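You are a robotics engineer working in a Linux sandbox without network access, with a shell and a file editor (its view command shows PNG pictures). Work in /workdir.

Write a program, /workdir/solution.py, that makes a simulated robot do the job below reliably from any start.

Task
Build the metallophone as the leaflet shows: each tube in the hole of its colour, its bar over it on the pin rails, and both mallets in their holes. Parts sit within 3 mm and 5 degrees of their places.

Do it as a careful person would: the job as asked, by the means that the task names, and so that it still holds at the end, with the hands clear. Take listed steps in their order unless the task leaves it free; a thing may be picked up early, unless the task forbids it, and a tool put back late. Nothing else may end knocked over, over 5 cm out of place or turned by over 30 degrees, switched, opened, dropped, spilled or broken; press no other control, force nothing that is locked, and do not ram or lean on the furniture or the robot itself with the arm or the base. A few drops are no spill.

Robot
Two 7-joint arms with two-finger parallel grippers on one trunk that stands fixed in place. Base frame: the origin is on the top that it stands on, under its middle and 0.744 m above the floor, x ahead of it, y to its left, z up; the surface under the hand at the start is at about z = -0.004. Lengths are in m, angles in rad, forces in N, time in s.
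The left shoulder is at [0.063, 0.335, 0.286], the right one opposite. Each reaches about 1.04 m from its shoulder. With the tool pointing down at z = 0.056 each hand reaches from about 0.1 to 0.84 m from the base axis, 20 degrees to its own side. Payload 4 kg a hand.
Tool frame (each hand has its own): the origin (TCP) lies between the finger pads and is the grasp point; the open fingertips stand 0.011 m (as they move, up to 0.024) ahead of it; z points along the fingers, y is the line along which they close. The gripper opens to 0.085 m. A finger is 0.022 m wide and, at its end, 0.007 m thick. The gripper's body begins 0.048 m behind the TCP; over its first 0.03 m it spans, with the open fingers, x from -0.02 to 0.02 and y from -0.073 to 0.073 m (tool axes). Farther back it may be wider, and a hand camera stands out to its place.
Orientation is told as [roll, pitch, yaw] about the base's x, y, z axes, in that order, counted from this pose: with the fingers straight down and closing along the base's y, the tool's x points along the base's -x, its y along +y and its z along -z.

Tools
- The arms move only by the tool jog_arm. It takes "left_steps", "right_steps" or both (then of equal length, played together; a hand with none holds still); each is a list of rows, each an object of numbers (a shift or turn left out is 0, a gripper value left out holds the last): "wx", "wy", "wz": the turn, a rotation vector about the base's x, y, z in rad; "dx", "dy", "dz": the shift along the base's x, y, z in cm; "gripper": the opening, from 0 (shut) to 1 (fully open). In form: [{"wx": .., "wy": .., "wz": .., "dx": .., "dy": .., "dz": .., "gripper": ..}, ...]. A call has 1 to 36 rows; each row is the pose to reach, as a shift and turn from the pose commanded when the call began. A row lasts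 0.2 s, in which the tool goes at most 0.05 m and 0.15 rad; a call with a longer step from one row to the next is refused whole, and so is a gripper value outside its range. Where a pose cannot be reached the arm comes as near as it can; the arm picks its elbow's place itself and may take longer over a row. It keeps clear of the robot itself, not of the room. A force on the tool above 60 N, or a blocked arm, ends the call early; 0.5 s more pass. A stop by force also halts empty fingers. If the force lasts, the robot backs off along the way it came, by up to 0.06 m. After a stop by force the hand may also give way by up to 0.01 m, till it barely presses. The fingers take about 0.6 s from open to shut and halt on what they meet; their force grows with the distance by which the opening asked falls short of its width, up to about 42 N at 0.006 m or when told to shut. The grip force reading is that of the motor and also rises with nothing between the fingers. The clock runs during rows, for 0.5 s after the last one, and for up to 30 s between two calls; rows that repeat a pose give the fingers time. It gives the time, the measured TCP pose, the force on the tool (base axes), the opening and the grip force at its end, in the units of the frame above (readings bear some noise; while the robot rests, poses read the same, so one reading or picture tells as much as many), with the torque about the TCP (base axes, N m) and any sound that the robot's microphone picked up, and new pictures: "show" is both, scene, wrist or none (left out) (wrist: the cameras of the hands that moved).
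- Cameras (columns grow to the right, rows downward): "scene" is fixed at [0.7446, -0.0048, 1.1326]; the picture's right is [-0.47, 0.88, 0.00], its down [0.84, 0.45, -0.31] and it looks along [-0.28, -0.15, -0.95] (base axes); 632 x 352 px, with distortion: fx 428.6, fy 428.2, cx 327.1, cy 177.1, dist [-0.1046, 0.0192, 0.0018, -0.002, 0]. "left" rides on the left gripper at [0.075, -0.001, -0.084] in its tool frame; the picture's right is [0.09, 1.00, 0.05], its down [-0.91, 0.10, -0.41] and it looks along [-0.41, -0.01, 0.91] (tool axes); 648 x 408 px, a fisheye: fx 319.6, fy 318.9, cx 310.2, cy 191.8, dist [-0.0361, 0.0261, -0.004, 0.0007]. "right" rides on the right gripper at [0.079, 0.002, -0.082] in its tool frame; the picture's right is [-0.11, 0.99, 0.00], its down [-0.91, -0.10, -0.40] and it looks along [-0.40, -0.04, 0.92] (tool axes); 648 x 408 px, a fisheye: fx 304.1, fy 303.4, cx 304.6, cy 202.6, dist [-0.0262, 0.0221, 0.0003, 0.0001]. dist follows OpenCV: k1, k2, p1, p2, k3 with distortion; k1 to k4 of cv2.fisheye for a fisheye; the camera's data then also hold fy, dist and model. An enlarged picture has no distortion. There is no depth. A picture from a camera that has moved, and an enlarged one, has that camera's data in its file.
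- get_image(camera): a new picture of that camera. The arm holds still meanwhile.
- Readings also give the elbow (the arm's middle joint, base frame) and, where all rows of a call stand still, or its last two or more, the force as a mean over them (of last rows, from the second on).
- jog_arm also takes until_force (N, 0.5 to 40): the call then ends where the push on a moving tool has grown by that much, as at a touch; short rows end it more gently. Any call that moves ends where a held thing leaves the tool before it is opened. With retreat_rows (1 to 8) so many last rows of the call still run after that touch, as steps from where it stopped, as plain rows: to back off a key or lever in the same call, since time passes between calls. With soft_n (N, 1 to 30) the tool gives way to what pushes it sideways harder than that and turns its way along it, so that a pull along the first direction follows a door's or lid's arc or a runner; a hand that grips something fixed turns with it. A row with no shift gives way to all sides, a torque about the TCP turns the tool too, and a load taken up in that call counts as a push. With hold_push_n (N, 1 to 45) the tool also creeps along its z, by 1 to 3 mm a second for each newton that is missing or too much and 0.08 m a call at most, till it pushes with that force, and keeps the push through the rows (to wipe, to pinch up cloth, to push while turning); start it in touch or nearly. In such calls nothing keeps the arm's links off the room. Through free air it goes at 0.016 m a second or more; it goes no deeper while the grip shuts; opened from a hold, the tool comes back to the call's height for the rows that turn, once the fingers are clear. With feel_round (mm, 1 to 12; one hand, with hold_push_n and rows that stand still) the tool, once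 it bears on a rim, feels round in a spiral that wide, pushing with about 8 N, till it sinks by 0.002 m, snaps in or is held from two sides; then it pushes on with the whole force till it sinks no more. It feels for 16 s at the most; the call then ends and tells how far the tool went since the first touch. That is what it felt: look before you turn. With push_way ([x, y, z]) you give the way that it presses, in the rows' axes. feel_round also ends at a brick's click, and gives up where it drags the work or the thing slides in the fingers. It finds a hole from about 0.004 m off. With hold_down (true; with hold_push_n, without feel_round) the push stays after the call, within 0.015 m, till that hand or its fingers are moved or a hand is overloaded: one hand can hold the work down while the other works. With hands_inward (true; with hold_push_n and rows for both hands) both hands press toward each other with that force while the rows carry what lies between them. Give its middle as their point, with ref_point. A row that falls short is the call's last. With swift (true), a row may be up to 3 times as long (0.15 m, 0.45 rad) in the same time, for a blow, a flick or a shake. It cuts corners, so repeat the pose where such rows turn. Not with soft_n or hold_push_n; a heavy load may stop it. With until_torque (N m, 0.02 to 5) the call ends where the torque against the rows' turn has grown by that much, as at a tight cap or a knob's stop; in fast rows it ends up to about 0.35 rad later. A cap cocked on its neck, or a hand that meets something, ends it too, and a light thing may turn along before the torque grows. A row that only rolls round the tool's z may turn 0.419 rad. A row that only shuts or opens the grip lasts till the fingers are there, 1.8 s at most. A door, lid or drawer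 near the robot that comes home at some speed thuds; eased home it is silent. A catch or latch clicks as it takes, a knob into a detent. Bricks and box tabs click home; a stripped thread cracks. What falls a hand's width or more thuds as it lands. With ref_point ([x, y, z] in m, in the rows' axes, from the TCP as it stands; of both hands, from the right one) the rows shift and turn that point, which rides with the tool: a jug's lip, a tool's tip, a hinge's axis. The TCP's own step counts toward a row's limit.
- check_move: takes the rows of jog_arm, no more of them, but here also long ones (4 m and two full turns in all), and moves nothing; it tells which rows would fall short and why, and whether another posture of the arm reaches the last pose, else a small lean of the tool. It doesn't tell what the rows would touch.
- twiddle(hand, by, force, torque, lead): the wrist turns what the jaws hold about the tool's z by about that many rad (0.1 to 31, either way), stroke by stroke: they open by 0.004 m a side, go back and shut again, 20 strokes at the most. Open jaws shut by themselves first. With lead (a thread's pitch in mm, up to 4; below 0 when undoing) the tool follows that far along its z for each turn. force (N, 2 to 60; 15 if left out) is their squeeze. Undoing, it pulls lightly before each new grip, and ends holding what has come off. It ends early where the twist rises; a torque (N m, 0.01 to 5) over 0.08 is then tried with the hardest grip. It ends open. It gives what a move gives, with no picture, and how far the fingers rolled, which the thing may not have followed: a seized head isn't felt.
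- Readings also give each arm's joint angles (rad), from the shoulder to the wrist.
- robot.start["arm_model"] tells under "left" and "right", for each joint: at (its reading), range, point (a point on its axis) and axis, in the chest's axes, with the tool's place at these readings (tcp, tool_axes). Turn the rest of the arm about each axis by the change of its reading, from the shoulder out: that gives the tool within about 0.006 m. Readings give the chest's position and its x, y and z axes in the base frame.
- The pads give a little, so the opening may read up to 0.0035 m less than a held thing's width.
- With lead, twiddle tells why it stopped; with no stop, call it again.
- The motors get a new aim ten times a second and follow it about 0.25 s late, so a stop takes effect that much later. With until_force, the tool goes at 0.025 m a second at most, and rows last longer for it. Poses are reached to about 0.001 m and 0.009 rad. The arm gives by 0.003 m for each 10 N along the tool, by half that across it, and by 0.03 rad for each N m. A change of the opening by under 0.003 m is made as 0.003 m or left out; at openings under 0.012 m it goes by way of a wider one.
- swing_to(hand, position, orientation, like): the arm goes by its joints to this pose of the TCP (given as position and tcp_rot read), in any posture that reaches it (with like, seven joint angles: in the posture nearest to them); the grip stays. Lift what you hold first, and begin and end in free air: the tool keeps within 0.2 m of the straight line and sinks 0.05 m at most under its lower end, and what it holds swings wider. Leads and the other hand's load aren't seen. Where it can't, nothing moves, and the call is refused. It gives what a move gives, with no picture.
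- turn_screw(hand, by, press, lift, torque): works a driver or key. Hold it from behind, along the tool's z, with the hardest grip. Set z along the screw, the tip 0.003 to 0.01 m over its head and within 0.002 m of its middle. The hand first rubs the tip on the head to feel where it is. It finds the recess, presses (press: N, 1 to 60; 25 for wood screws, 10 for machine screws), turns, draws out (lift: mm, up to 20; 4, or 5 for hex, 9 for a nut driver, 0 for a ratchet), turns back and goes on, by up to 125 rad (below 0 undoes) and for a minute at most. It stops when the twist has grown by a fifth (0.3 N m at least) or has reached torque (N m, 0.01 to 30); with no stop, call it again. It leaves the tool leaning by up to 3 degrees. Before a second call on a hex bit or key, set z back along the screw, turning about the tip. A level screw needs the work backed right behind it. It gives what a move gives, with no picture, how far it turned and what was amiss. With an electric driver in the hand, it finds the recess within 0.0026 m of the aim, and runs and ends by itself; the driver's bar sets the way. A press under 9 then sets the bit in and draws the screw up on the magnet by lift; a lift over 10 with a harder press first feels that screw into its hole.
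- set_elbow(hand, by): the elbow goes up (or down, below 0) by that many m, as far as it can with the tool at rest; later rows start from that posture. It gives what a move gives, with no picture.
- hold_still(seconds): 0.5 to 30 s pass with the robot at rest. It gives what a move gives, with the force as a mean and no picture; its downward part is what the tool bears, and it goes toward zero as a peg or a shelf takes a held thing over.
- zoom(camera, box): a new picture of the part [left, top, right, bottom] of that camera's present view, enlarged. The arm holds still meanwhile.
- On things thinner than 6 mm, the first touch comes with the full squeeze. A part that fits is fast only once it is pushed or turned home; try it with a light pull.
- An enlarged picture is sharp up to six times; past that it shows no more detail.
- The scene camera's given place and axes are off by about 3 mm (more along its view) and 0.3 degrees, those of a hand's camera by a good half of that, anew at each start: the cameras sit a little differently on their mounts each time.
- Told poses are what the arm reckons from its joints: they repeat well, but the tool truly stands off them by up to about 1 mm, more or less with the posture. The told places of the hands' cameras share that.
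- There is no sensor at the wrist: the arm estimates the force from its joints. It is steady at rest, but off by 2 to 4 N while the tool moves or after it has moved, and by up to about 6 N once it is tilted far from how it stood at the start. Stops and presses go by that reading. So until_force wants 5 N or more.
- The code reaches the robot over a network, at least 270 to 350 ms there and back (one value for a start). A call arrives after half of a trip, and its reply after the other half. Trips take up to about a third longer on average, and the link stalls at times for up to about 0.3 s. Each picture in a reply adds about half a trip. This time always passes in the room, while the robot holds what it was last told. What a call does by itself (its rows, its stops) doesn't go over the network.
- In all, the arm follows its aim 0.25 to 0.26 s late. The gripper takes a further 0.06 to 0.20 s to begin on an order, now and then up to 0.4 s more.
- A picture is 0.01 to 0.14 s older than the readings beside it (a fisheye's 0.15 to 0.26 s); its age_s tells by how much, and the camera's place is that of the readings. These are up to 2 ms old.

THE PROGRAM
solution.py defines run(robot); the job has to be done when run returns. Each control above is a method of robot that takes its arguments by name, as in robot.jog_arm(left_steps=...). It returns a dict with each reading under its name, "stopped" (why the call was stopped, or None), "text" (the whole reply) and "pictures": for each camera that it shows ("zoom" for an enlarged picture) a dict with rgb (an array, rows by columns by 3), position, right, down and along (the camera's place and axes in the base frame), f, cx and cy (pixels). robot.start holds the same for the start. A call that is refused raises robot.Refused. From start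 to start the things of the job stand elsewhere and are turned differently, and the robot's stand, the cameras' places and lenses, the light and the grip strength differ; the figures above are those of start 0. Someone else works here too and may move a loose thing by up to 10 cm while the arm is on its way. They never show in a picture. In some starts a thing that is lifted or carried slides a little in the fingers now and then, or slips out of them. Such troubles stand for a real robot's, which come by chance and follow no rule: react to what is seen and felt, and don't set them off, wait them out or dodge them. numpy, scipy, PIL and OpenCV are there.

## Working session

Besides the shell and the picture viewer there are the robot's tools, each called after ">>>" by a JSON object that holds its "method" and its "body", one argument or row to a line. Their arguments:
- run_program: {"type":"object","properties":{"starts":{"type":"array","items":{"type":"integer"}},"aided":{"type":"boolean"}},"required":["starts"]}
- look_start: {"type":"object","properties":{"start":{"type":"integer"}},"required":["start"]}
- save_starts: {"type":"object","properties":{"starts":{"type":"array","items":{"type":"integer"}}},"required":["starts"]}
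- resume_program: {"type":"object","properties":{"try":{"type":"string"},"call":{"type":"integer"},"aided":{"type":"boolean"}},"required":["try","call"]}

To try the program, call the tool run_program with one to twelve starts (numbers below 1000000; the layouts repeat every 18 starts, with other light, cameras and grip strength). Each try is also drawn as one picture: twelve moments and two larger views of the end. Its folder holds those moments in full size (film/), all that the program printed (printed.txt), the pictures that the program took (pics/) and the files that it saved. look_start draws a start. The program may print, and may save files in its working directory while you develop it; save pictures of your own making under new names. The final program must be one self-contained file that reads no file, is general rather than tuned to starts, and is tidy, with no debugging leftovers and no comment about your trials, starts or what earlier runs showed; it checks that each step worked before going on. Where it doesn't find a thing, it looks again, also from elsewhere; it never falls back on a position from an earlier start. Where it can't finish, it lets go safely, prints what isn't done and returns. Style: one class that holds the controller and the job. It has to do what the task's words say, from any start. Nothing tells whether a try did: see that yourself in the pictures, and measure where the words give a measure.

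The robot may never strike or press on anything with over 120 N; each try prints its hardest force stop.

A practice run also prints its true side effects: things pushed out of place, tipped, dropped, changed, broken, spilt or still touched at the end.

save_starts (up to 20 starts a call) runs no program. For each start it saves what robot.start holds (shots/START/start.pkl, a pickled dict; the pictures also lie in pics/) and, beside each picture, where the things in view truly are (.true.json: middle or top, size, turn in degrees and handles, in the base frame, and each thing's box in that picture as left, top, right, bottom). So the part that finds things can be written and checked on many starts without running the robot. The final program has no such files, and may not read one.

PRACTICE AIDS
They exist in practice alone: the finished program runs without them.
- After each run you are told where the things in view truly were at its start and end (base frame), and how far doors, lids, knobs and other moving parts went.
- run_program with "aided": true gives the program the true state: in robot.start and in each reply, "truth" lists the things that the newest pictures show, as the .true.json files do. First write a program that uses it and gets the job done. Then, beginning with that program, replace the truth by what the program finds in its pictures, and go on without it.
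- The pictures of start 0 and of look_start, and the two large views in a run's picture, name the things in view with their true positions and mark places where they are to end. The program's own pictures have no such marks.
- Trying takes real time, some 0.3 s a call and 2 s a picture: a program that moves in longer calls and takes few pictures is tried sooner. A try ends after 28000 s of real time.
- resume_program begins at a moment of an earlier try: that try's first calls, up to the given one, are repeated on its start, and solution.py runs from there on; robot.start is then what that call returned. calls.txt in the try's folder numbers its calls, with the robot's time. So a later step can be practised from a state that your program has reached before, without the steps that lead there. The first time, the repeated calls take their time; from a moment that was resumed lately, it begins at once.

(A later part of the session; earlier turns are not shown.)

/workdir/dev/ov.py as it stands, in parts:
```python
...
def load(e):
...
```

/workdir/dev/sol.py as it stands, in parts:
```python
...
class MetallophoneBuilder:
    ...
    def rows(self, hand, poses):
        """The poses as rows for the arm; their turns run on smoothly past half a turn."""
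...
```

```bash
cd /workdir && cat src/a_head.py src/f_arms.py src/z_tail.py
```

```text
"""Build the metallophone in the leaflet's order: tubes, pin rails, bars, mallets.

Every thing is a small model of convex solids. The same models serve to find it in pictures,
to measure it to a fraction of a millimetre, and to keep the hands clear of it.
Lengths are in metres, angles in radians, and poses are 4 x 4 matrices.
"""
from functools import lru_cache
from heapq import heappop, heappush
from itertools import chain, islice, product
from types import SimpleNamespace as Record

import cv2
import numpy as np
from numpy.linalg import inv, norm
from scipy.ndimage import gaussian_filter1d
from scipy.optimize import least_squares, linear_sum_assignment
from scipy.spatial import ConvexHull
from scipy.spatial.transform import Rotation

HANDS = ("left", "right")
UP = np.array([0.0, 0.0, 1.0])
FINGERS_DOWN = np.diag([-1.0, 1.0, -1.0])
FULL_OPENING = 0.085
ROW_SHIFT, ROW_TURN, ROWS_A_CALL = 0.045, 0.14, 36
STRETCH = (0.262, 0.727)        # usable distances from shoulder to wrist
BEND = 2.0                      # usable bend of the wrist
STEEPEST_LEAN = 1.2             # of the tool from upright
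BERTH = 0.39                    # distance that a travelling tool keeps from its shoulder
OVERHEAD = 0.36                 # a tool this high clears all that stands on the table
HOVER = 0.04                    # height over its grip from which a part is measured
TOUCH = 14.0                    # newtons at which a careful move stops
GIVE = 0.0003                   # how far the arm gives way to each newton
EDGE_CONTRAST = 14.0            # grey levels of an edge that counts half
FAINT, SURE, CLEAR = 0.3, 0.45, 0.56        # evidence from which a sighting counts, is trusted, needs no second look
MOUNT_ERRORS = ([[0.005], [0.005]], [[0.002], [0.003]])     # shift and turn: fixed camera, hand's camera
LEVEL = np.diag([0.003, 0.003, 0.0005, 0.001, 0.001, 0.03])     # how a thing that rests level may be off
STEADY = np.diag([0.0015, 0.0015, 0.001, 0.002, 0.002, 0.005])
ASKEW = np.diag([0.003, 0.003, 0.003, 0.03, 0.03, 0.03])
IN_HAND = np.diag([0.003, 0.0015, 0.004, 0.02, 0.04, 0.02])
ABOUT_TIP = 0.0005 * np.array([[1, 0, 0, 0, 5.26, 0], [0, 1, 0, -5.26, 0, 0], [0, 0, 8, 0, 0, 0], *np.zeros((3, 6))])
SCATTER = np.random.default_rng(0).normal(size=(2000, 6)) * (0.3 + abs(np.linspace(-2, 2, 2000)))[:, None]
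LEADS = np.array([[0, 0], [0, 0], [13, 0], [-13, 0], [0, 10], [0, -10], [26, 0], [-26, 0]]) * 1e-4   # aim of each try
CONCESSIONS = np.array([[0, 0], [0, 1], [0, 2], [0, 3], [0, 4], [6, 3], [-6, 3]]) * 1e-3   # of a grasp: aside, back
CELL = 0.002                    # grid on which things are searched for

# The kit at its nominal size, from the lowest note to the highest; its true size is measured.
COLOURS = {"red": (160, 62, 56), "orange": (190, 105, 58), "yellow": (192, 155, 58), "green": (82, 125, 76),
           "teal": (75, 125, 128), "blue": (68, 83, 145), "purple": (115, 80, 140), "pink": (190, 122, 143)}
LETTERS = "CDEFGABC"
PARTS_A_STEP = (8, 2, 4, 4, 2)  # of the leaflet: tubes, rails, low bars, high bars, mallets
FELT, RUBBER = (105, 42, 45), (47, 43, 44)
TUBE_LENGTHS = 0.082 * 2 ** (-np.array([0, 2, 4, 5, 7, 9, 11, 12]) / 12)
HOLE_PITCH = 0.037
HOLES_X = (np.arange(8) - 3.5) * HOLE_PITCH
DOWELS = np.array([[-0.156, 0.0497], [0.156, 0.03265]])
PINS_Y = np.interp(HOLES_X, *DOWELS.T)
MALLET_HOLE = (0.1733, 0.06215)
FRAME_HEIGHT, FOOT_HEIGHT, DOWEL_HEIGHT, COLLAR_HEIGHT = 0.1004, 0.0138, 0.0139, 0.0102
RAIL_HEIGHT, FELT_HEIGHT, PIN_HEIGHT = 0.0165, 0.002, 0.0143
BAR_WIDTH, BAR_HEIGHT, RACK_HEIGHT, RACK_FLOOR = 0.028, 0.0061, 0.012, 0.0043
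BACKGROUNDS = np.array([[0.13, 0.02, 0.025], [0.09, -0.02, 0.025], [0.06, 0.022, 0.025], [0.17, 0, 0]])   # plain spots
HEAD_RADII, SHAFT_LENGTH, SHAFT_TAPER, STAND_FLOOR = (0.0122, 0.0141), 0.19, 0.0035, 0.0057


# ---------------------------------------------------------------- the controller and the job

class Mishap(Exception):
    """A step did not go as it should."""


def require(condition, trouble):
    if not condition:
        raise Mishap(trouble)


def other_than(hand):
    return HANDS[hand == "left"]


class MetallophoneBuilder:
    def __init__(self, robot):
        self.robot = robot
        self.readings = dict(robot.start)
        self.aim = {hand: self.tool(hand) for hand in HANDS}
        self.arms = {hand: self.measure_arm(hand) for hand in HANDS}
        lenses = [make_view(picture, name) for name, picture in robot.start["pictures"].items()]
        self.cameras = {lens.camera: Record(lens=lens, error=np.eye(4), balance=np.full(3, lens.gain, np.float32))
                        for lens in lenses}
        for hand in HANDS:
            self.cameras[hand].mount = inv(self.tool(hand)) @ self.cameras[hand].lens.told
            self.arms[other_than(hand)].neighbour = self.parked_arm(hand)
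        self.pole = [lathe([(0.03, 0.1), (0.03, 1.0)], (-0.004, 0))], np.eye(4)
        trunk = [lathe([(0.054, -0.01), (0.054, 0.05)]), block(0.085, 0.029, 0.05, 0.125, (-0.035, 0))]
        trunk += [lathe([(0.055, -0.01), (0.055, 0.33)], arm.shoulder[:2]) for arm in self.arms.values()]
        self.size, self.table = 1.0, 0.0
        self.frame = self.leaflet = self.work_area = None
        self.parts, self.ground, self.furniture = [], [], [(trunk, np.eye(4)), self.pole]
        self.held, self.unreached = None, []

    # ------------------------------------------------------------ the arms

    def ask(self, control, **arguments):
        """Use one of the robot's controls and keep its readings. Gives the reply, or None if it was refused."""
        try:
            reply = getattr(self.robot, control)(**arguments)
        except self.robot.Refused:
            return None
        self.readings.update(reply)
        return reply

    def measure_arm(self, hand):
        model = self.robot.start["arm_model"][hand]
        joints = np.array(model["point"]) + self.readings["chest position"]
        return Record(shoulder=np.r_[joints[0, :2], joints[1, 2]], upper=norm(joints[3] - joints[1]),
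                      fore=norm(joints[5] - joints[3]), wrist=norm(np.subtract(model["tcp"], model["point"][5])),
                      first_sense=np.sign(model["axis"][0][2]),
                      last_sense=-np.sign(np.dot(model["axis"][6], model["tool_axes"][2])))

    def tool(self, hand):
        return tool_pose(self.readings[hand + "_position"], self.readings[hand + "_tcp_rot"])

    def opening(self, hand):
        return self.readings[hand + "_gripper_width"]

    def posture(self, hand, tool):
        """The arm with its elbow up: how far it stretches, how its wrist bends, and its last joint's twist."""
        arm = self.arms[hand]
        wrist = tool[:3, 3] - arm.wrist * tool[:3, 2]
        stretch, out = norm(wrist - arm.shoulder), unit(wrist - arm.shoulder)
        ahead = min((stretch ** 2 + arm.upper ** 2 - arm.fore ** 2) / (2 * stretch), arm.upper)
        elbow = arm.shoulder + ahead * out + np.sqrt(arm.upper ** 2 - ahead ** 2) * unit(UP - out[2] * out)
        x, y, z = unit(wrist - elbow) @ tool[:3, :3]
        return Record(stretch=stretch, elbow=elbow, wrist=wrist, bend=np.arccos(z), twist=np.arctan2(y, x))

    def arm_spheres(self, hand, elbow, wrist):
        centres = np.vstack([np.linspace(self.arms[hand].shoulder, elbow, 10), np.linspace(elbow, wrist, 8)])
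        return np.c_[centres, np.full(len(centres), 0.048)]

    def twist(self, hand):
        return self.arms[hand].last_sense * self.readings[hand + "_joint angles"][6]

    def within_reach(self, hand, tool, spare=0.0):
        """The pose, shifted on the level as far as the arm's length and its wrist's bend need."""
        arm = self.arms[hand]
        out = tool[:3, 3] - arm.wrist * tool[:3, 2] - arm.shoulder
        level, height = out * [1, 1, 0], out[2]
        least, most = (side_of(bound, height) for bound in np.add(STRETCH, [spare, -spare]))
        slope = np.sin(BEND - np.arccos(tool[:3, 2] @ unit(level)) - 0.05)
        climb = arm.fore * min(slope, height / (arm.upper + arm.fore))
        most = min(most, side_of(arm.fore, climb) + side_of(arm.upper, height - climb))
        return nudge(tool, unit(level) * np.clip(norm(level), max(least, 0.17), most) - level)

    def rows(self, hand, poses):
        """The poses as rows for the arm; their turns run on smoothly past half a turn."""
        rows, last = [], np.zeros(3)
        for pose in poses:
            shift, turn = gap(self.aim[hand], pose)
            last = min((turn, turn - 2 * np.pi * unit(turn)), key=lambda same: norm(same - last))
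            rows.append(dict(zip(("dx", "dy", "dz", "wx", "wy", "wz"), np.r_[100 * shift, last].tolist())))
        return rows

    def move(self, hand, poses, opening=None, step=ROW_SHIFT, rest=0, **stops):
        """Go through the poses in straight lines and then stand for some rows. False if it was stopped."""
        path, last, may_touch = [], self.aim[hand], bool(stops) or not poses
        for pose in poses:
            shift, turn = gap(last, pose)
            count = int(max(norm(shift) / step, norm(turn) / ROW_TURN)) + 1
            path += [nudge(last, shift * share, turn * share) for share in np.arange(1, count + 1) / count]
            last = pose
        path += [last] * rest
        for first in range(0, len(path), ROWS_A_CALL):
            some = path[first:first + ROWS_A_CALL]
            rows = self.rows(hand, some)
            if opening is not None:
                rows[0]["gripper"] = min(opening / FULL_OPENING, 1.0)
            reply = self.ask("jog_arm", **{hand + "_steps": rows}, **stops)
            shift, turn = gap(some[-1], self.tool(hand))
            if not reply or reply["stopped"] or norm(shift) > (0.007 if may_touch else 0.004) or norm(turn) > 0.03:
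                self.aim[hand] = self.tool(hand)
                return False
            self.aim[hand] = some[-1] if may_touch else nudge(some[-1], shift / 4, turn / 4)
        return True

    def set_fingers(self, hand, opening):
        return self.move(hand, [], opening, rest=1)

    def raise_elbow(self, hand):
        """Keep the arm's links high above the things on the table."""
        wanted = self.posture(hand, self.tool(hand)).elbow - self.readings[hand + "_elbow"]
        if norm(wanted) > 0.07 and wanted[2] > 0.012:
            self.ask("set_elbow", hand=hand, by=float(wanted[2]))

    def swing(self, hand, goal):
        """Go to a pose by the joints, into the posture in which all links lie in one upright plane."""
        arm, posture = self.arms[hand], self.posture(hand, goal)
        out = unit((posture.wrist - arm.shoulder) * [1, 1, 0])
        upper, fore = unit(posture.elbow - arm.shoulder), unit(posture.wrist - posture.elbow)
        joints = np.array([arm.first_sense * bearing(out), np.arcsin(upper @ out), 0, np.arccos(upper @ fore), 0,
                           posture.bend, arm.last_sense * posture.twist])
        if abs(joints - self.readings[hand + "_joint angles"]).max() > 0.4:
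            self.ask("swing_to", hand=hand, position=goal[:3, 3].tolist(), orientation=tool_angles(goal).tolist(),
                     like=joints.tolist())
            self.aim[hand] = self.tool(hand)

    def parking_pose(self, hand):
        """High up at the arm's own side, out of the other arm's way."""
        shoulder = self.arms[hand].shoulder
        aside = 0.55 * np.sign(shoulder[1])
        spot = shoulder * [1, 1, 0] + [BERTH * np.cos(aside), BERTH * np.sin(aside), OVERHEAD + 0.04]
        return tool_pose(spot, (0, 0, aside + np.pi + np.clip(self.twist(hand), -2.4, 2.4)))

    def parked_arm(self, hand):
        """The body that a parked arm is for the other one."""
        tool, shoulder = self.parking_pose(hand), self.arms[hand].shoulder
        elbow = self.posture(hand, tool).elbow + UP * 0.05
        upper = solid(np.vstack([circle(0.06, shoulder), circle(0.06, elbow)]))
        return [lathe([(0.06, 0), (0.06, shoulder[2])], shoulder[:2]), upper,
                lathe([(0.1, tool[2, 3] - 0.02), (0.1, elbow[2])], tool[:2, 3])], np.eye(4)

    def bodies(self, *without, built=(True, False)):
        """The known things; built picks the frame with what sits on it, the others, or both."""
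        things = [(self.frame, True), (self.leaflet, False), *((part, part.seated) for part in self.parts)]
        return [(thing.shape.solids, thing.pose) for thing, on_frame in things if on_frame in built
                and all(thing is not one for one in (None, *without)) and thing.pose is not None]

    def arm_room(self, hand, tools, without=None):
        """The free room round the arm's links at each pose of the tool."""
        postures = [self.posture(hand, tool) for tool in tools]
        links = np.array([self.arm_spheres(hand, posture.elbow, posture.wrist) for posture in postures])
        bodies = self.bodies(without) + [self.pole, self.arms[hand].neighbour]
        return clearance(links[..., :3], links[..., 3], bodies).min(1)

    def room(self, hand, tools, opening, part=None, grip=None):
        """The free room round the arm, the hand and the part in its grip, at each pose."""
        load = carry(inv(grip), part.skin) if part else ()
        bodies = self.bodies(part) + self.furniture + self.ground + [self.arms[hand].neighbour]
        return np.minimum(hand_room(tools, opening, bodies, load), self.arm_room(hand, tools, part))

    def sweep(self, hand, start, twist, goal):
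        """Places on the level, and angles, that lead the tool round its shoulder. The wrist turns the free way.

        Close to the shoulder the tool mainly goes in or out, for a turn there would wind up the arm.
        """
        first, last = tool_angles(start), tool_angles(goal)
        outs = np.array([start, goal])[:, :2, 3] - self.arms[hand].shoulder[:2]
        radii, (begin, end) = norm(outs, axis=1), bearing(outs)
        spin = self.posture(hand, goal).twist - twist + end - begin
        last[2] += 2 * np.pi * round((first[2] + spin - last[2]) / (2 * np.pi))
        count = int(max((np.ptp(radii) + abs(end - begin) * 0.7) / 0.02, norm(last - first) / 0.065)) + 2
        angles = np.linspace(begin, end, count)
        berth = np.minimum(radii[0] + 0.5 * abs(angles - begin), radii[1] + 0.5 * abs(angles - end))
        radii = np.maximum(np.linspace(*radii, count), np.minimum(berth, BERTH))
        places = self.arms[hand].shoulder[:2] + np.c_[np.cos(angles), np.sin(angles)] * radii[:, None]
        return list(zip(places, np.linspace(first, last, count)))

    def route(self, hand, start, twist, goal, opening, part=None, grip=None):
        """Poses that lead up, across and down to the goal, as low as is safe; None if there is no such way."""
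        across, best = self.sweep(hand, start, twist, goal), None
        lowest = max(start[2, 3], goal[2, 3], 0 if self.ground else OVERHEAD)
        ends = self.room(hand, [start, goal], opening, part, grip)
        for height in np.arange(lowest, max(lowest, OVERHEAD) + 0.13, 0.03):
            climbs = [[nudge(end, UP * rise) for rise in np.arange(0, height - end[2, 3], 0.02)]
                      for end in (start, goal)]
            path = climbs[0] + [tool_pose((*at, height), angles) for at, angles in across] + climbs[1][::-1]
            path = [start, *(self.within_reach(hand, pose) for pose in path[1:-1]), goal]
            places = np.array(path)[:, :3, 3]
            wanted = np.min([np.full(len(path), 0.015), *(free - 0.002 + 0.05 * norm(places - at, axis=1)
                                                          for free, at in zip(ends, places[[0, -1]]))], 0)
            spare = (self.room(hand, path, opening, part, grip) - wanted).min()
            if best is None or spare > best[0] + 0.001 or spare >= 0:
                best = spare, path
            if spare >= 0:
                break
        return best[1] if best[0] > -0.012 else None

    def reaches(self, hand, path):
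        """Whether the robot, by its own word, can follow these poses."""
        some = path[::-(len(path) // ROWS_A_CALL + 1)][::-1]
        reply = self.ask("check_move", **{hand + "_steps": self.rows(hand, some)})
        if reply and "every row is in reach" not in reply["text"]: print('   !! check', reply["text"][:400])#DEV
        return not reply or "every row is in reach" in reply["text"]

    def travel(self, hand, goal, opening=None, onward=()):
        """Take the hand, with what it holds, to a pose in free air from which it can reach some onward poses."""
        load = (self.held.part, self.held.grip) if self.held and self.held.hand == hand else ()
        path = self.route(hand, self.aim[hand], self.twist(hand), goal, opening or self.opening(hand), *load)
        if not path: print('   !! no route')#DEV
        path = path and thinned(path, ROW_SHIFT, ROW_TURN)
        if not (path and self.reaches(hand, [*path, *onward]) and self.move(hand, path, opening, rest=2)):
            return False
        self.raise_elbow(hand)
        return True

    def park(self, hand):
        """Wait high up at the arm's own side, out of the other arm's way. Gives whether the hand got there."""
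        goal = self.parking_pose(hand)
        spot = goal[:3, 3]
        if norm(self.tool(hand)[:3, 3] - spot) > 0.03:
            if not self.travel(hand, goal):
                self.move(hand, [self.within_reach(hand, nudge(self.aim[hand], UP * rise))
                                 for rise in np.linspace(0, spot[2] - self.aim[hand][2, 3], 10)])
            if self.tool(hand)[2, 3] > OVERHEAD:
                self.swing(hand, goal)
        return norm(self.tool(hand)[:3, 3] - spot) < 0.03

    # ------------------------------------------------------------ the cameras

    def camera_now(self, name):
        camera = self.cameras[name]
        told = self.tool(name) @ camera.mount if name in HANDS else camera.lens.told
        return Record(**{**vars(camera.lens), "pose": told @ camera.error})

    def look(self, name, points=None):
        """A new picture, enlarged on some points if any are given, with the robot masked out."""
        if points is None:
            picture = self.robot.get_image(camera=name)["pictures"][name]
        else:
            lens = self.camera_now(name)
            limit = np.array(lens.mask.shape[::-1])
            pixels = project(lens, points)
            pixels = pixels[pixels[:, 0] > -999].clip(0, limit) if pixels.max() > -999 else limit[None] / 2
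            low, high = (pixels.min(0) - 12).clip(0, limit - 40), (pixels.max(0) + 12).clip(40, limit)
            picture = self.robot.zoom(camera=name, box=[int(edge) for edge in (*low, *high)])["pictures"]["zoom"]
        view = self.corrected(make_view(picture, name))
        view.call = len(self.robot.log) - 1#DEV
        for hand in HANDS:
            tool, spheres = self.tool(hand), gripper_spheres(self.opening(hand))
            if hand == name:
                spheres = spheres[spheres[:, 2] > -0.09]
            spheres = np.c_[carry(tool, spheres[:, :3]), spheres[:, 3] * 1.25 + 0.0015]
            if hand != name:
                links = self.arm_spheres(hand, self.readings[hand + "_elbow"], self.posture(hand, tool).wrist)
                spheres = np.vstack([spheres, links]) + [0, 0, 0, 0.008]
            mask_out(view, spheres)
        return view

    def corrected(self, view):
        camera = self.cameras[view.camera]
        view.pose, view.balance = view.told @ camera.error, camera.balance / view.gain
        return view

    def overview(self):
        for hand in HANDS:
            self.park(hand)
        return self.look("scene")

    def look_down_on(self, hand, target, twist, height=OVERHEAD, lean=0.0):
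        """Take the hand's camera to where it sees the target from above, or as near as the arm comes."""
        out = target - self.arms[hand].shoulder
        tool = tool_pose(np.r_[target[:2], height], (0, -lean, np.arctan2(out[1], out[0]) + np.pi + twist))
        camera = tool @ self.cameras[hand].mount
        ray = camera[:3, :3] @ [0, -0.15, 1]
        tool[:3, 3] += target - camera[:3, 3] - ray * (target[2] - camera[2, 3]) / ray[2]
        tool[0, 3] = max(tool[0, 3], 0.2 + 0.3 * max(tool[0, 2], 0))
        self.park(other_than(hand))
        return self.travel(hand, self.within_reach(hand, tool, 0.025), FULL_OPENING)



def run(robot):
    MetallophoneBuilder(robot).build()
```

```bash
cd /workdir && cat src/b_geometry.py src/c_shapes.py; cat dev/ed.py dev/mk.sh
```

```text
# ---------------------------------------------------------------- poses and solids

def place(position=(0, 0, 0), turn=(0, 0, 0)):
    """A 4 x 4 pose from a position and a rotation vector."""
    pose = np.eye(4)
    pose[:3, :3] = cv2.Rodrigues(np.array(turn, float))[0]
    pose[:3, 3] = position
    return pose


def carry(pose, points):
    return points @ pose[:3, :3].T + pose[:3, 3]


def nudge(pose, shift=(0, 0, 0), turn=(0, 0, 0)):
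    """The pose shifted, and turned about its own origin, in the outer axes."""
    out = place(turn=turn) @ pose
    out[:3, 3] = pose[:3, 3] + shift
    return out


def gap(start, end):
    """The shift and the turn that nudge one pose into another."""
    return end[:3, 3] - start[:3, 3], Rotation.from_matrix(end[:3, :3] @ start[:3, :3].T).as_rotvec()


@lru_cache
def turns_about_z(count):
    return np.array([place(turn=UP * 2 * np.pi * index / count) for index in range(count)])


def unit(vectors):
    return vectors / (norm(vectors, axis=-1, keepdims=True) + 1e-12)


def bearing(vectors):
    return np.arctan2(vectors[..., 1], vectors[..., 0])


def side_of(hypotenuse, other_side):
    return np.sqrt(max(hypotenuse ** 2 - other_side ** 2, 0))


def lattice(*axes):
    return np.stack(np.meshgrid(*axes, indexing="ij"), -1).reshape(-1, len(axes)).astype(float)


def spread(reach, step):
    count = int(round(reach / step))
    return np.arange(-count, count + 1) * step


def circle(radius, centre=(0, 0, 0), corners=32):
    angles = np.arange(corners) * 2 * np.pi / corners
    return np.c_[np.cos(angles), np.sin(angles), 0 * angles] * radius + centre


def rectangle(half_x, half_y, centre=(0, 0, 0)):
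    return np.array([[1, 1, 0], [-1, 1, 0], [-1, -1, 0], [1, -1, 0]]) * [half_x, half_y, 0] + centre


def along_loop(loop, spacing):
    """Evenly spaced points on a closed polygon, and its direction at each."""
    sides = np.roll(loop, -1, 0) - loop
    ends = np.r_[0, np.cumsum(norm(sides, axis=1))]
    count = max(int(ends[-1] / spacing), 16)
    stations = (np.arange(count) + 0.37) * ends[-1] / count
    side = np.searchsorted(ends, stations, "right") - 1
    ways = unit(sides[side])
    return loop[side] + ways * (stations - ends[side])[:, None], ways


def solid(points):
    """The convex hull of some points."""
    planes = np.unique(ConvexHull(points).equations.round(7), axis=0)
    return Record(points=points, planes=planes, low=points.min(0), high=points.max(0))


def block(half_x, half_y, bottom, top, at=(0, 0)):
    return solid(np.vstack([rectangle(half_x, half_y, (*at, z)) for z in (bottom, top)]))


def lathe(profile, at=(0, 0), corners=32):
    """An upright convex solid of revolution, from (radius, height) pairs."""
    return solid(np.vstack([circle(radius, (*at, z), corners) for radius, z in profile]))


def clearance(centres, radii, bodies, enough=0.03):
    """How far each sphere is from the bodies, which are (solids, pose) pairs."""
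    radii = np.broadcast_to(radii, centres.shape[:-1])
    room = np.full(radii.shape, enough)
    for solids, pose in bodies:
        corners = carry(pose, np.vstack([one.points for one in solids]))
        outside = np.maximum(corners.min(0) - centres, centres - corners.max(0))
        near = outside.max(-1) < radii + enough
        local = carry(inv(pose), centres[near])
        for one in solids if len(local) else ():
            distance = (local @ one.planes[:, :3].T + one.planes[:, 3]).max(1)
            to_box = norm(local - local.clip(one.low, one.high), axis=1)
            distance = np.where(to_box > 0, np.maximum(distance, to_box), distance)
            room[near] = np.minimum(room[near], distance - radii[near])
    return room


def hidden(points, eye, bodies, skin=0.0):
    """Which points lie behind the bodies, grown by a skin, when seen from the eye."""
    behind = np.zeros(len(points), bool)
    for solids, pose in bodies:
        start = carry(inv(pose), eye)
        rays = carry(inv(pose), points) - start
        ways = unit(rays)
        for one in solids:
            middle = (one.low + one.high) / 2 - start
            bound = norm(one.high - one.low) / 2 + abs(skin)
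            near = np.flatnonzero((middle @ middle - (ways @ middle) ** 2 < bound ** 2) & ~behind)
            rate = rays[near] @ one.planes[:, :3].T + 1e-12
            meet = -(one.planes[:, :3] @ start + one.planes[:, 3] - skin) / rate
            enter = np.where(rate < 0, meet, 0).max(1, initial=0)
            behind[near] = enter < np.where(rate > 0, meet, 1).min(1, initial=1)
    return behind


def silhouette(one, eye):
    """The corners of a solid that make its outline for the eye."""
    normal = one.planes[np.argmax(one.planes @ np.r_[eye, 1]), :3]
    first = unit(np.cross(normal, np.eye(3)[np.argmin(abs(normal))]))
    rays = one.points - eye
    flat = rays @ np.c_[first, np.cross(normal, first)] / (rays @ normal)[:, None]
    flat = (flat - flat.mean(0)).astype(np.float32)
    return one.points[cv2.convexHull(flat, returnPoints=False)[:, 0]]


def thinned(path, shift, turn):
    """Drop poses from a path as far as the steps that remain stay this short."""
    kept = [path[0]]
    for pose, after in zip(path[1:], path[2:]):
        if any(norm(change) >= most for change, most in zip(gap(kept[-1], after), (shift, turn))):
            kept.append(pose)
        elif unit(pose[:3, 3] - kept[-1][:3, 3]) @ (leg := after[:3, 3] - pose[:3, 3]) < 0.9 * norm(leg) - 0.001:
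            kept.append(pose)
    return kept[1:] + [path[-1]]


def in_axes(pose, changes):
    """Rows of shifts and turns, given in the axes of a pose, in the outer axes."""
    return changes @ np.kron(np.eye(2), pose[:3, :3].T)


def cheapest_first(options, surcharge):
    """Yield (cost, option) pairs by rising cost; the slow surcharge is only worked out for those in question."""
    queue = sorted((cost, index, False) for index, (cost, _) in enumerate(options) if cost < np.inf)
    while queue:
        cost, index, complete = heappop(queue)
        if complete:
            yield cost, options[index][1]
        elif (cost := cost + surcharge(options[index][1])) < np.inf:
            heappush(queue, (cost, index, True))


def cheapest(ranked):
    return next((option for _, option in ranked), None)


def first_item(items):
    return items[0]


# ---------------------------------------------------------------- the things

def make_shape(size, drawn, marks=(), undrawn=(), paint=(), tips=(), holds=(), level=0.0, entry=0.0):
    """A thing's model, scaled to its size.

    drawn: solids whose outline shows; marks: further visible loops; paint: points that bear its colour;
    level: height of the face that shows from above;
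    tips: points that must meet the hole or the pins; entry: how far above its seat they first do.
    """
    drawn, undrawn = ([solid(one.points * size) for one in solids] for solids in (drawn, undrawn))
    return Record(drawn=drawn, solids=drawn + undrawn, marks=[loop * size for loop in marks],
                  paint=np.reshape(paint, (-1, 3)) * size, tips=np.reshape(tips, (-1, 3)) * size,
                  holds=[Record(**{**vars(one), "width": one.width * size, "at": one.at * size}) for one in holds],
                  level=level * size, entry=entry * size, drop=min(entry * size - 0.004, 0.012))


def hold(width, bite, at=(0, 0, 0), axis=1, pitch=0.8, spare=False, beside=slice(0)):
    """A place where the fingers may close along one of a shape's axes; their tips go past it by the bite.

    A spare hold only serves for a part that has fallen over; beside picks the solids that could be in its way.
    """
    return Record(width=width, bite=bite, at=np.array(at, float), axis=axis, pitch=pitch, spare=spare, beside=beside)


def frame_shape(size):
    """Origin in the middle of the top face, x towards the high notes, y towards the back."""
    dowel = [(0.00383, 0), (0.00383, DOWEL_HEIGHT - 0.002), (0.0026, DOWEL_HEIGHT)]
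    dowels = [lathe(dowel, (x, y * side), 16) for x, y in DOWELS for side in (1, -1)]
    rings = [circle(radius, (x, 0, 0)) for x in HOLES_X for radius in (0.0172, 0.0129)]
    holes = [circle(0.0041, (MALLET_HOLE[0], MALLET_HOLE[1] * side, 0)) for side in (1, -1)]
    leg, foot = (0.146, 0.007, 0.072, -0.012), (0.158, 0.023, 0.083, FOOT_HEIGHT - FRAME_HEIGHT)
    legs = [block(half_x, half_y, -FRAME_HEIGHT, top, (x * side, 0))
            for side in (1, -1) for x, half_x, half_y, top in (leg, foot)]
    return make_shape(size, [block(0.1853, 0.0777, -0.012, 0)] + dowels, rings + holes, legs,
                      paint=[circle(0.0152, (x, 0, 0)) for x in HOLES_X])


def tube_shape(size, note):
    """Origin in the middle of the collar."""
    top = COLLAR_HEIGHT / 2
    foot = top - TUBE_LENGTHS[note]
    collar = lathe([(0.0145, top), (0.015, top - 0.0005), (0.015, -top)])
    pipe = lathe([(0.012, -top), (0.012, foot + 0.003), (0.0102, foot)])
    paint = [circle(0.0126, (0, 0, top), 24), circle(0.0151, corners=12),
             *(circle(0.0121, (0, 0, foot * share), 12) for share in (0.35, 0.6))]
    holds = [hold(0.03, 0.007), hold(0.024, 0.007, (0, 0, foot + 0.012), spare=True, beside=slice(1)),
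             hold(top - foot, 0.007, (0, 0, (top + foot) / 2), axis=2, spare=True)]
    return make_shape(size, [collar, pipe], [circle(0.01072, (0, 0, top))], paint=np.vstack(paint),
                      tips=(0, 0, foot), holds=holds, level=top, entry=-top - foot)


def rail_shape(size):
    """Origin in the middle of the wood, x along it."""
    half, top = norm(DOWELS[1] - DOWELS[0]) / 2, RAIL_HEIGHT / 2
    felt = top + FELT_HEIGHT
    pin = [(0.0023, felt), (0.0023, felt + PIN_HEIGHT - 0.002), (0.0013, felt + PIN_HEIGHT)]
    solids = [block(half + 0.0118, 0.0078, -top, top), block(half - 0.0102, 0.0059, top, felt)]
    solids += [lathe(pin, (x * half / DOWELS[1, 0], 0), 12) for x in HOLES_X]
    holds = [hold(0.0156, 0.004, (x, 0, 0)) for x in spread(HOLE_PITCH, HOLE_PITCH)]
    holds += [hold(0.0046, 0.005, (x, 0, felt + PIN_HEIGHT), axis=0, pitch=0, spare=True, beside=slice(2))
              for x in HOLES_X[3:5]]
    return make_shape(size, solids, [circle(0.00445, (x, 0, top)) for x in (-half, half)],
                      paint=lattice((HOLES_X[1:, None] - [0.014, 0.023]).ravel(), [-0.002, 0.002], [felt]),
                      tips=[(-half, 0, -top), (half, 0, -top)], holds=holds, level=top, entry=DOWEL_HEIGHT)


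def bar_shape(size, note):
    """Origin in its middle, x along it towards the top of its letter."""
    hole, top = PINS_Y[note], BAR_HEIGHT / 2
    stations = np.outer([-1, 1], [0.014, hole / 2 + 0.004, hole - 0.008, hole + 0.01, hole * 1.6]).ravel()
    return make_shape(size, [block(hole / 0.554, BAR_WIDTH / 2, -top, top)],
                      [circle(0.0032, (x, 0, z)) for x in (-hole, hole) for z in (-top, top)],
                      paint=lattice(stations, [-0.008, 0, 0.008], [-top, top]),
                      tips=[(-hole, 0, -top), (hole, 0, -top)], level=top, entry=PIN_HEIGHT,
                      holds=[hold(BAR_WIDTH, 0.004, (x, 0, 0)) for x in spread(0.037, 0.037)])


def mallet_shape(size):
    """Origin in the middle of the head, with the shaft hanging down. The stub is its lower end."""
    head = lathe([np.multiply(HEAD_RADII, (np.sin(a), np.cos(a))) for a in np.linspace(0.15, 3, 12)], corners=20)
    shaft, stub = (lathe([(0.0035, top), (0.0035, SHAFT_TAPER - SHAFT_LENGTH), (0.002, -SHAFT_LENGTH)], corners=16)
                   for top in (-HEAD_RADII[1], 0.015 - SHAFT_LENGTH))
    holds = [hold(2 * HEAD_RADII[0], 0.009)]
    holds += [hold(0.007, 0.006, (0, 0, -down), spare=True, beside=slice(1)) for down in (0.045, 0.14)]
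    shape = make_shape(size, [head, shaft], paint=head.points[::9] / 2, tips=(0, 0, -SHAFT_LENGTH),
                       holds=holds, entry=FRAME_HEIGHT - FOOT_HEIGHT)
    shape.head = make_shape(size, [head], paint=head.points[::9] / 2)
    shape.stub = make_shape(size, [stub], undrawn=[head, shaft])
    shape.end, shape.radius = UP * (SHAFT_TAPER - SHAFT_LENGTH) * size, 0.0035 * size
    return shape


def leaflet_shape(size):
    """Origin on the table, under the middle of its lower edge; it leans back towards y."""
    slope = place((0, 0, 0.002), (np.pi / 3, 0, 0))
    board = solid(carry(slope, block(0.21, 0.1485, -0.003, 0, (0, 0.1485)).points))
    return make_shape(size, [board], undrawn=[solid(np.vstack([board.points, board.points * [1, 1, 0]]) * [0.8, 1, 1])])


def make_parts(size):
    """The loose parts in the leaflet's order.

    seats: where on the frame it may go; laid_out and rests: its pose over the table at first and after a fall;
    skin: points that span it; core: points along its middle; unrest: how far off a first guess of its pose may be.
    """
    def part(name, shape, colour, seats, height, rests, letter=""):
        kind, corners = name.split()[-1], np.vstack([one.points for one in shape.solids])
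        spans, is_round = np.c_[corners.min(0), corners.max(0)], kind in ("tube", "mallet")
        levers = np.array([norm(np.delete(corners, axis, 1), axis=1).max() for axis in range(3)])
        core = (np.linspace(0, 0.85 * shape.tips[0], 20) if is_round
                else np.outer(spread(0.9, 0.05), [spans[0, 1], 0, 0]))
        return Record(name=name, kind=kind, round=is_round, shape=shape, colour=colour, core=core,
                      skin=lattice(*(np.linspace(low, high, int((high - low) / 0.015) + 2) for low, high in spans)),
                      seats=[place(np.multiply(at, size), UP * yaw) for *at, yaw in seats],
                      laid_out=place(UP * height * size),
                      rests=[place(UP * z * size, (roll, 0, 0)) for z, roll in rests],
                      unrest=np.diag([0.005] * 3 + list(np.minimum(0.008 / levers, 0.2))), letter=letter,
                      pose=None, score=0.0, seated=False, seat=None,
                      disturbed=False, last_seen=None, doubted=[], searches=0)

    slant = bearing(DOWELS[1] - DOWELS[0])
    on_dowels = [(0, DOWELS[:, 1].mean() * side, RAIL_HEIGHT / 2, slant * side) for side in (1, -1)]
    on_foot = SHAFT_LENGTH + FOOT_HEIGHT - FRAME_HEIGHT
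    in_holes = [(MALLET_HOLE[0], MALLET_HOLE[1] * side, on_foot, 0) for side in (1, -1)]
    on_felt, in_stand = RAIL_HEIGHT + FELT_HEIGHT + BAR_HEIGHT / 2, SHAFT_LENGTH + STAND_FLOOR
    tubes, bars, rails, mallets = [], [], [], []
    for note, (name, colour) in enumerate(COLOURS.items()):
        height, slope = TUBE_LENGTHS[note] - COLLAR_HEIGHT / 2, 0.003 / (TUBE_LENGTHS[note] - 0.0135)
        tubes.append(part(f"{name} tube", tube_shape(size, note), colour, [(HOLES_X[note], 0, COLLAR_HEIGHT / 2, 0)],
                          height, [(height, 0), (COLLAR_HEIGHT / 2, np.pi), (0.015, np.pi / 2 - slope)]))
        bars.append(part(f"{name} bar", bar_shape(size, note), colour, [(HOLES_X[note], 0, on_felt, np.pi / 2)],
                         RACK_HEIGHT / size + BAR_HEIGHT / 2, [(BAR_HEIGHT / 2, 0)], LETTERS[note]))
    for name in ("first", "second"):
        rails.append(part(f"{name} rail", rail_shape(size), FELT, on_dowels,
                          RAIL_HEIGHT / 2, [(RAIL_HEIGHT / 2, 0), (0.0078, np.pi / 2)]))
        mallets.append(part(f"{name} mallet", mallet_shape(size), RUBBER, in_holes,
                            in_stand, [(HEAD_RADII[0], np.pi / 2 - 0.045)]))
    return tubes + rails + bars + mallets


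def finger_length(opening):
    """How far the fingertips stand ahead of the tool's origin; they swing on an arc."""
    return 0.0572 * np.sqrt(1 - (opening / 0.1144 - 0.092) ** 2) - 0.0324


@lru_cache
def gripper_spheres(opening):
    """Gripper, camera and wrist as rows of x, y, z and radius in the tool's frame."""
    half, tip = opening / 2, finger_length(opening)
    rows = [(x, half + 0.0036, tip - back, 0.0036)
            for x in np.linspace(-0.0074, 0.0074, 4) for back in np.arange(0.0036, 0.036, 0.005)]
    rows += [(0, half + 0.008, tip - back, 0.0065) for back in np.arange(0.012, 0.042, 0.007)]
    links = [(0.011, (half + 0.011, tip - 0.044), (0.013, -0.075)), (0.006, (0.062, tip - 0.096), (0.04, -0.085)),
             (0.006, (half + 0.028, tip - 0.05), (0.062, tip - 0.096))]
    rows += [(x * side, *at, 0.008) for x, *ends in links for side in (1, -1) for at in np.linspace(*ends, 5)]
    rows += [(0, half + 0.018, tip - 0.047, 0.009), (0, 0.012, -0.062, 0.015), (0, 0.026, -0.082, 0.016),
             (-0.042, 0.004, -0.096, 0.016), (0.066, 0.011, -0.155, 0.016), (0.066, 0.032, -0.155, 0.016)]
    rows += [(x, -y, z, radius) for x, y, z, radius in rows]
    rows += [(*at, 0.012) for at in circle(0.027, (0, 0, -0.113), 10)]
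    rows += [(0, 0, -back, 0.04) for back in np.arange(0.135, 0.3, 0.03)]
    return np.array(rows + [(0.082, 0, -0.1, 0.021), (0.055, 0, -0.118, 0.01)])


def hand_room(tools, opening, bodies, load=()):
    """The free room round the hand, and round some points that ride with it, at each pose."""
    tools = np.array(tools)
    spheres = np.vstack([gripper_spheres(opening), np.pad(np.reshape(load, (-1, 3)), ((0, 0), (0, 1)))])
    centres = spheres[:, :3] @ tools[:, :3, :3].transpose(0, 2, 1) + tools[:, None, :3, 3]
    return clearance(centres, spheres[:, 3], bodies).min(1)


def approaches(part, hold):
    """Tool poses that take a part by one of its holds, each with how far it is askew to the faces it grips."""
    along, upright = part.pose[:3, 2], abs(part.pose[2, 2]) > 0.95
    closings = np.outer([1, -1], part.pose[:3, hold.axis])
    if part.round and hold.axis != 2:
        first = unit(np.cross(along, (1, 0, 0) if upright else UP))
        closings = circle(1, corners=24)[:, :2] @ [first, np.cross(along, first)]
    if hold.spare and abs(along[2]) > 0.7 or hold.width > FULL_OPENING - 0.004:
        return
    for closing in closings[abs(closings[:, 2]) < 0.6]:
        ahead = unit(np.cross(UP, closing))
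        axes = place(carry(part.pose, hold.at))
        axes[:3, :3] = np.c_[ahead, closing, np.cross(ahead, closing)]
        for pitch, roll in product(spread(hold.pitch, 0.2), [0] if part.round or hold.spare else spread(0.45, 0.09)):
            corner = np.clip(pitch / 0.3, -1, 1) * (hold.bite - 0.011)
            yield (axes @ place(turn=(roll, 0, 0)) @ place(turn=(0, pitch, 0))
                   @ place((-corner, 0, hold.bite - finger_length(hold.width)))), abs(roll)


def slightness(part, tool, width):
    """How barely the higher fingertip reaches down past the top of a bar, which might then spring out."""
    tips = carry(inv(part.pose) @ tool, lattice([0], [-width / 2, width / 2], [finger_length(width)]))
    return (part.kind == "bar") * (max(tips[:, 2].max() - part.shape.level + 0.005, 0) / 0.003) ** 2


def grip_on(part, tool):
    """The tool's pose on a part once the fingers have closed. Their pads turn a rail nearly square."""
    across = max([*part.pose[:3, :2].T, *-part.pose[:3, :2].T], key=tool[:3, 1].dot)
    return inv(nudge(part.pose, turn=0.8 * np.cross(across, tool[:3, 1]) * (part.kind == "rail"))) @ tool


def tool_pose(position, angles):
    """The tool's pose from a position and roll, pitch and yaw as the robot tells them."""
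    pose = place(position)
    pose[:3, :3] = Rotation.from_euler("xyz", angles).as_matrix() @ FINGERS_DOWN
    return pose


def tool_angles(pose):
    return Rotation.from_matrix(pose[:3, :3] @ FINGERS_DOWN).as_euler("xyz")


def sub(f,*pairs):
    s=open('/workdir/src/'+f).read()
    for a,b in zip(pairs[::2],pairs[1::2]):
        assert s.count(a)==1,(f,a,s.count(a))
        s=s.replace(a,b)
    open('/workdir/src/'+f,'w').write(s)
import re,glob
def redef(text,after=None):
    """replace (or add after another) each def in text"""
    ind=re.match(r'\n*( *)',text).group(1)
    for chunk in re.split(r'\n+(?=%sdef )'%ind,text.strip('\n')):
        name=re.match(r' *def (\w+)',chunk).group(1)
        def find(n):
            for f in sorted(glob.glob('/workdir/src/*.py')):
                s=open(f).read();m=re.search(r'^%sdef %s\(.*\n(?:\n*%s .*\n)+'%(ind,n,ind),s,re.M)
                if m: return f,s,m
        r=find(name)
        if r: f,s,m=r; s=s[:m.start()]+chunk+'\n'+s[m.end():]
        else: f,s,m=find(after); s=s[:m.end()]+('\n' if ind else '\n\n')+chunk+'\n'+s[m.end():]
        open(f,'w').write(s); after=name
def undef(name,ind='    '):
    for f in glob.glob('/workdir/src/*.py'):
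        s=open(f).read();open(f,'w').write(re.sub(r'^%sdef %s\(.*\n(?:\n*%s .*\n)+\n*'%(ind,name,ind),'',s,flags=re.M))
#!/bin/bash
# mk.sh [final | drop "do,do" "drop,drop"]: put the sources together into solution.py
cd /workdir
if [ "$1" = final ]; then cat src/*.py | grep -v '#DEV' > solution.py
elif [ "$1" = drop ]; then (cat src/*.py dev/rec.py dev/drop.py; echo "_DO = '$2'.split(','); _DROP = '$3'.split(',')") > solution.py
else cat src/*.py dev/rec.py > solution.py; fi
cat src/*.py > dev/sol.py
python3 -m py_compile solution.py && wc -l solution.py
```

```bash
cd /workdir && cat dev/rec.py dev/lg.py dev/smoke.py dev/sum.sh dev/drop.py; ls; ls runs 2>/dev/null | tail -5
```

```text
# ---- development recorder
import pickle as _pickle, time as _time, traceback as _tb
np.set_printoptions(precision=4, suppress=True, linewidth=200)
_run = run
class _Rec:
    def __init__(s, robot):
        s.shown = []; s._r = robot; s.start = robot.start; s.Refused = robot.Refused; s.log = [('start', {}, s._strip(robot.start), 0)]
    def _strip(s, r):
        r = dict(r); r['pictures'] = {c: {k: v for k, v in p.items() if k != 'rgb'} for c, p in r.get('pictures', {}).items()}
        return r
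    def __getattr__(s, name):
        def call(**kw):
            t = _time.time()
            try: r = getattr(s._r, name)(**kw)
            except s.Refused as e:
                s.log.append((name, kw, str(e), 0)); print('  !! refused', len(s.log)-1, name, e); raise
            s.log.append((name, kw, s._strip(r), _time.time() - t))
            if r['stopped']: print('  !! stopped', len(s.log)-1, r['stopped'][:150])
            for line in r['text'].split('\n'):
                if name != 'check_move' and ('reach' in line or 'sound' in line or 'heard' in line): print('  !!', len(s.log)-1, line[:200])
            return r
        return call
def run(robot):
    rec = _Rec(robot); t = _time.time(); c = _time.process_time()
    try: _run(rec)
    except Exception: print('CRASH', _tb.format_exc())
    finally:
        _pickle.dump(rec.log, open('log.pkl', 'wb')); _pickle.dump(rec.shown, open('shown.pkl', 'wb'))
        print('real %.0f cpu %.0f calls %d' % (_time.time() - t, _time.process_time() - c, len(rec.log)))
        print(' ' * 2500)
def _note(self, what, score, change):
    print('   %s %.2f %s %s' % (what, score, (change[0] * 1000).round(1).tolist(), (change[1] * 1000).round().astype(int).tolist()))
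def _show(self, view, label):
    things = {p.name: (p.pose, p.seated) for p in self.parts}
    self.robot.shown.append((view.call, label, view.camera, view.pose, np.packbits(view.mask), self.size, self.frame.pose, things, self.held.part.name if self.held else None))
MetallophoneBuilder.note, MetallophoneBuilder.show = _note, _show
def _keep(self, label, views):
    state = {k: v for k, v in vars(self).items() if k not in ('robot', 'cameras', 'readings')}
    cams = {n: (c.error, c.balance) for n, c in self.cameras.items()}
    vs = [(v.call, v.camera, v.pose, np.packbits(v.mask), v.balance) for v in views]
    _pickle.dump((label, state, cams, vs), open('keep_%04d_%s.pkl' % (len(self.robot.log), label.split()[0]), 'wb'))
MetallophoneBuilder.keep = _keep
import sys
from u import *
from sol import *
L=pickle.load(open(rundir(int(sys.argv[1]),int(sys.argv[2]))+'/log.pkl','rb'))
for k in range(int(sys.argv[3]),int(sys.argv[4])+1):
    n,a,r,_=L[k]
    if n=='jog_arm':
        h=list(a)[0].split('_')[0];print(k,h[0],len(a[h+'_steps']),(np.array(r[h+'_position'])*1000).round(1).tolist(),r[h+'_tcp_rot'],r[h+'_force'],r[h+'_gripper_width'],'STOP' if r['stopped'] else '')
# smoke.py RUN START [old]: replay a recorded try through the present code
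from ov import *
import sol,io,contextlib
MetallophoneBuilder.show=MetallophoneBuilder.keep=MetallophoneBuilder.note=lambda*a:0
if len(sys.argv)>3: sol.PARTS_A_STEP=(8,2,8,2)
r=Replay(rundir(int(sys.argv[1]),int(sys.argv[2])));s=io.StringIO()
try:
    with contextlib.redirect_stdout(s): sol.run(r)
except Done as e: print(e)
print(r.at,len(r.log),s.getvalue().split('\n')[-2])
#!/bin/bash
# sum.sh RUN [width]: the notable lines of each try
for d in /workdir/runs/$(printf %03d $1)_*; do echo "== ${d##*_}"; grep -E '!!|^[a-z]+ [a-z]+: |CRASH|Error|File "|Not done|is built|^real' $d/printed.txt | grep -v 'mishap at' | cut -c1-${2:-130} | head -${3:-25}; done
# ---- practice: let parts fall on purpose
_rng = np.random.default_rng(); _dropped = set(); _travel = MetallophoneBuilder.travel; _step = MetallophoneBuilder.take_step
def _dropping(self, hand, goal, opening=None, onward=()):
    part = self.held and self.held.hand == hand and self.held.part
    if part and part.name not in _dropped and any(w in part.name for w in _DROP):
        _dropped.add(part.name)
        path = self.route(hand, self.aim[hand], self.twist(hand), goal, self.opening(hand), part, self.held.grip)
        if path:
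            n = min(6 + int(_rng.random() * 6), len(path))
            self.move(hand, thinned(path[:n], ROW_SHIFT, ROW_TURN))
            print('  !! DROP', part.name, n, len(path), self.tool(hand)[:3, 3])
            self.set_fingers(hand, self.opening(hand) + 0.008); self.set_fingers(hand, 0)
            return False
    return _travel(self, hand, goal, opening, onward)
MetallophoneBuilder.travel = _dropping
MetallophoneBuilder.take_step = lambda self, parts: (_step(self, [p for p in parts if any(w in p.name for w in _DO)]) if any(w in p.name for w in _DO for p in parts) else 0) or True
__pycache__
dev
pics
runs
shots
solution.py
src
src_017
src_019
src_023
src_026
src_027
src_028
start0
v
028_start165
028_start168
028_start174
028_start175
028_start176
```

```bash
cd /workdir/dev && cat > t75.py <<'E'
import glob,pickle,collections,numpy as np
C=collections.Counter()
for d in sorted(glob.glob('/workdir/runs/02[678]_*')):
    try: L=pickle.load(open(d+'/log.pkl','rb'))
    except: continue
    run=0
    for k,(n,a,r,_) in enumerate(L):
        if n=='jog_arm' and a.get('until_force')==7.0 and not isinstance(r,str):
            h=list(a)[0].split('_')[0]; rows=a[h+'_steps']
            if rows[-1]['dz']>0:
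                C['lifts']+=1
                if r['stopped']:
                    run+=1; print(d[-12:],k,run,r[h+'_force'],r['stopped'][:70]); continue
        run=0
print(C)
E
python3 t75.py
```

```text
027_start151 442 1 [0.3, 0.3, -0.5] stopped in row 3 (right hand): the held thing left the tool; the comma
028_start174 653 1 [1.5, 0.3, 1.6] stopped in row 2 (left hand): the force on the tool changed by as much
028_start174 654 2 [1.6, -1.2, 0.8] stopped in row 1 (left hand): the force on the tool changed by as much
028_start174 655 3 [0.8, 0.2, -0.1] stopped in row 2 (left hand): the force on the tool changed by as much
Counter({'lifts': 581})
```

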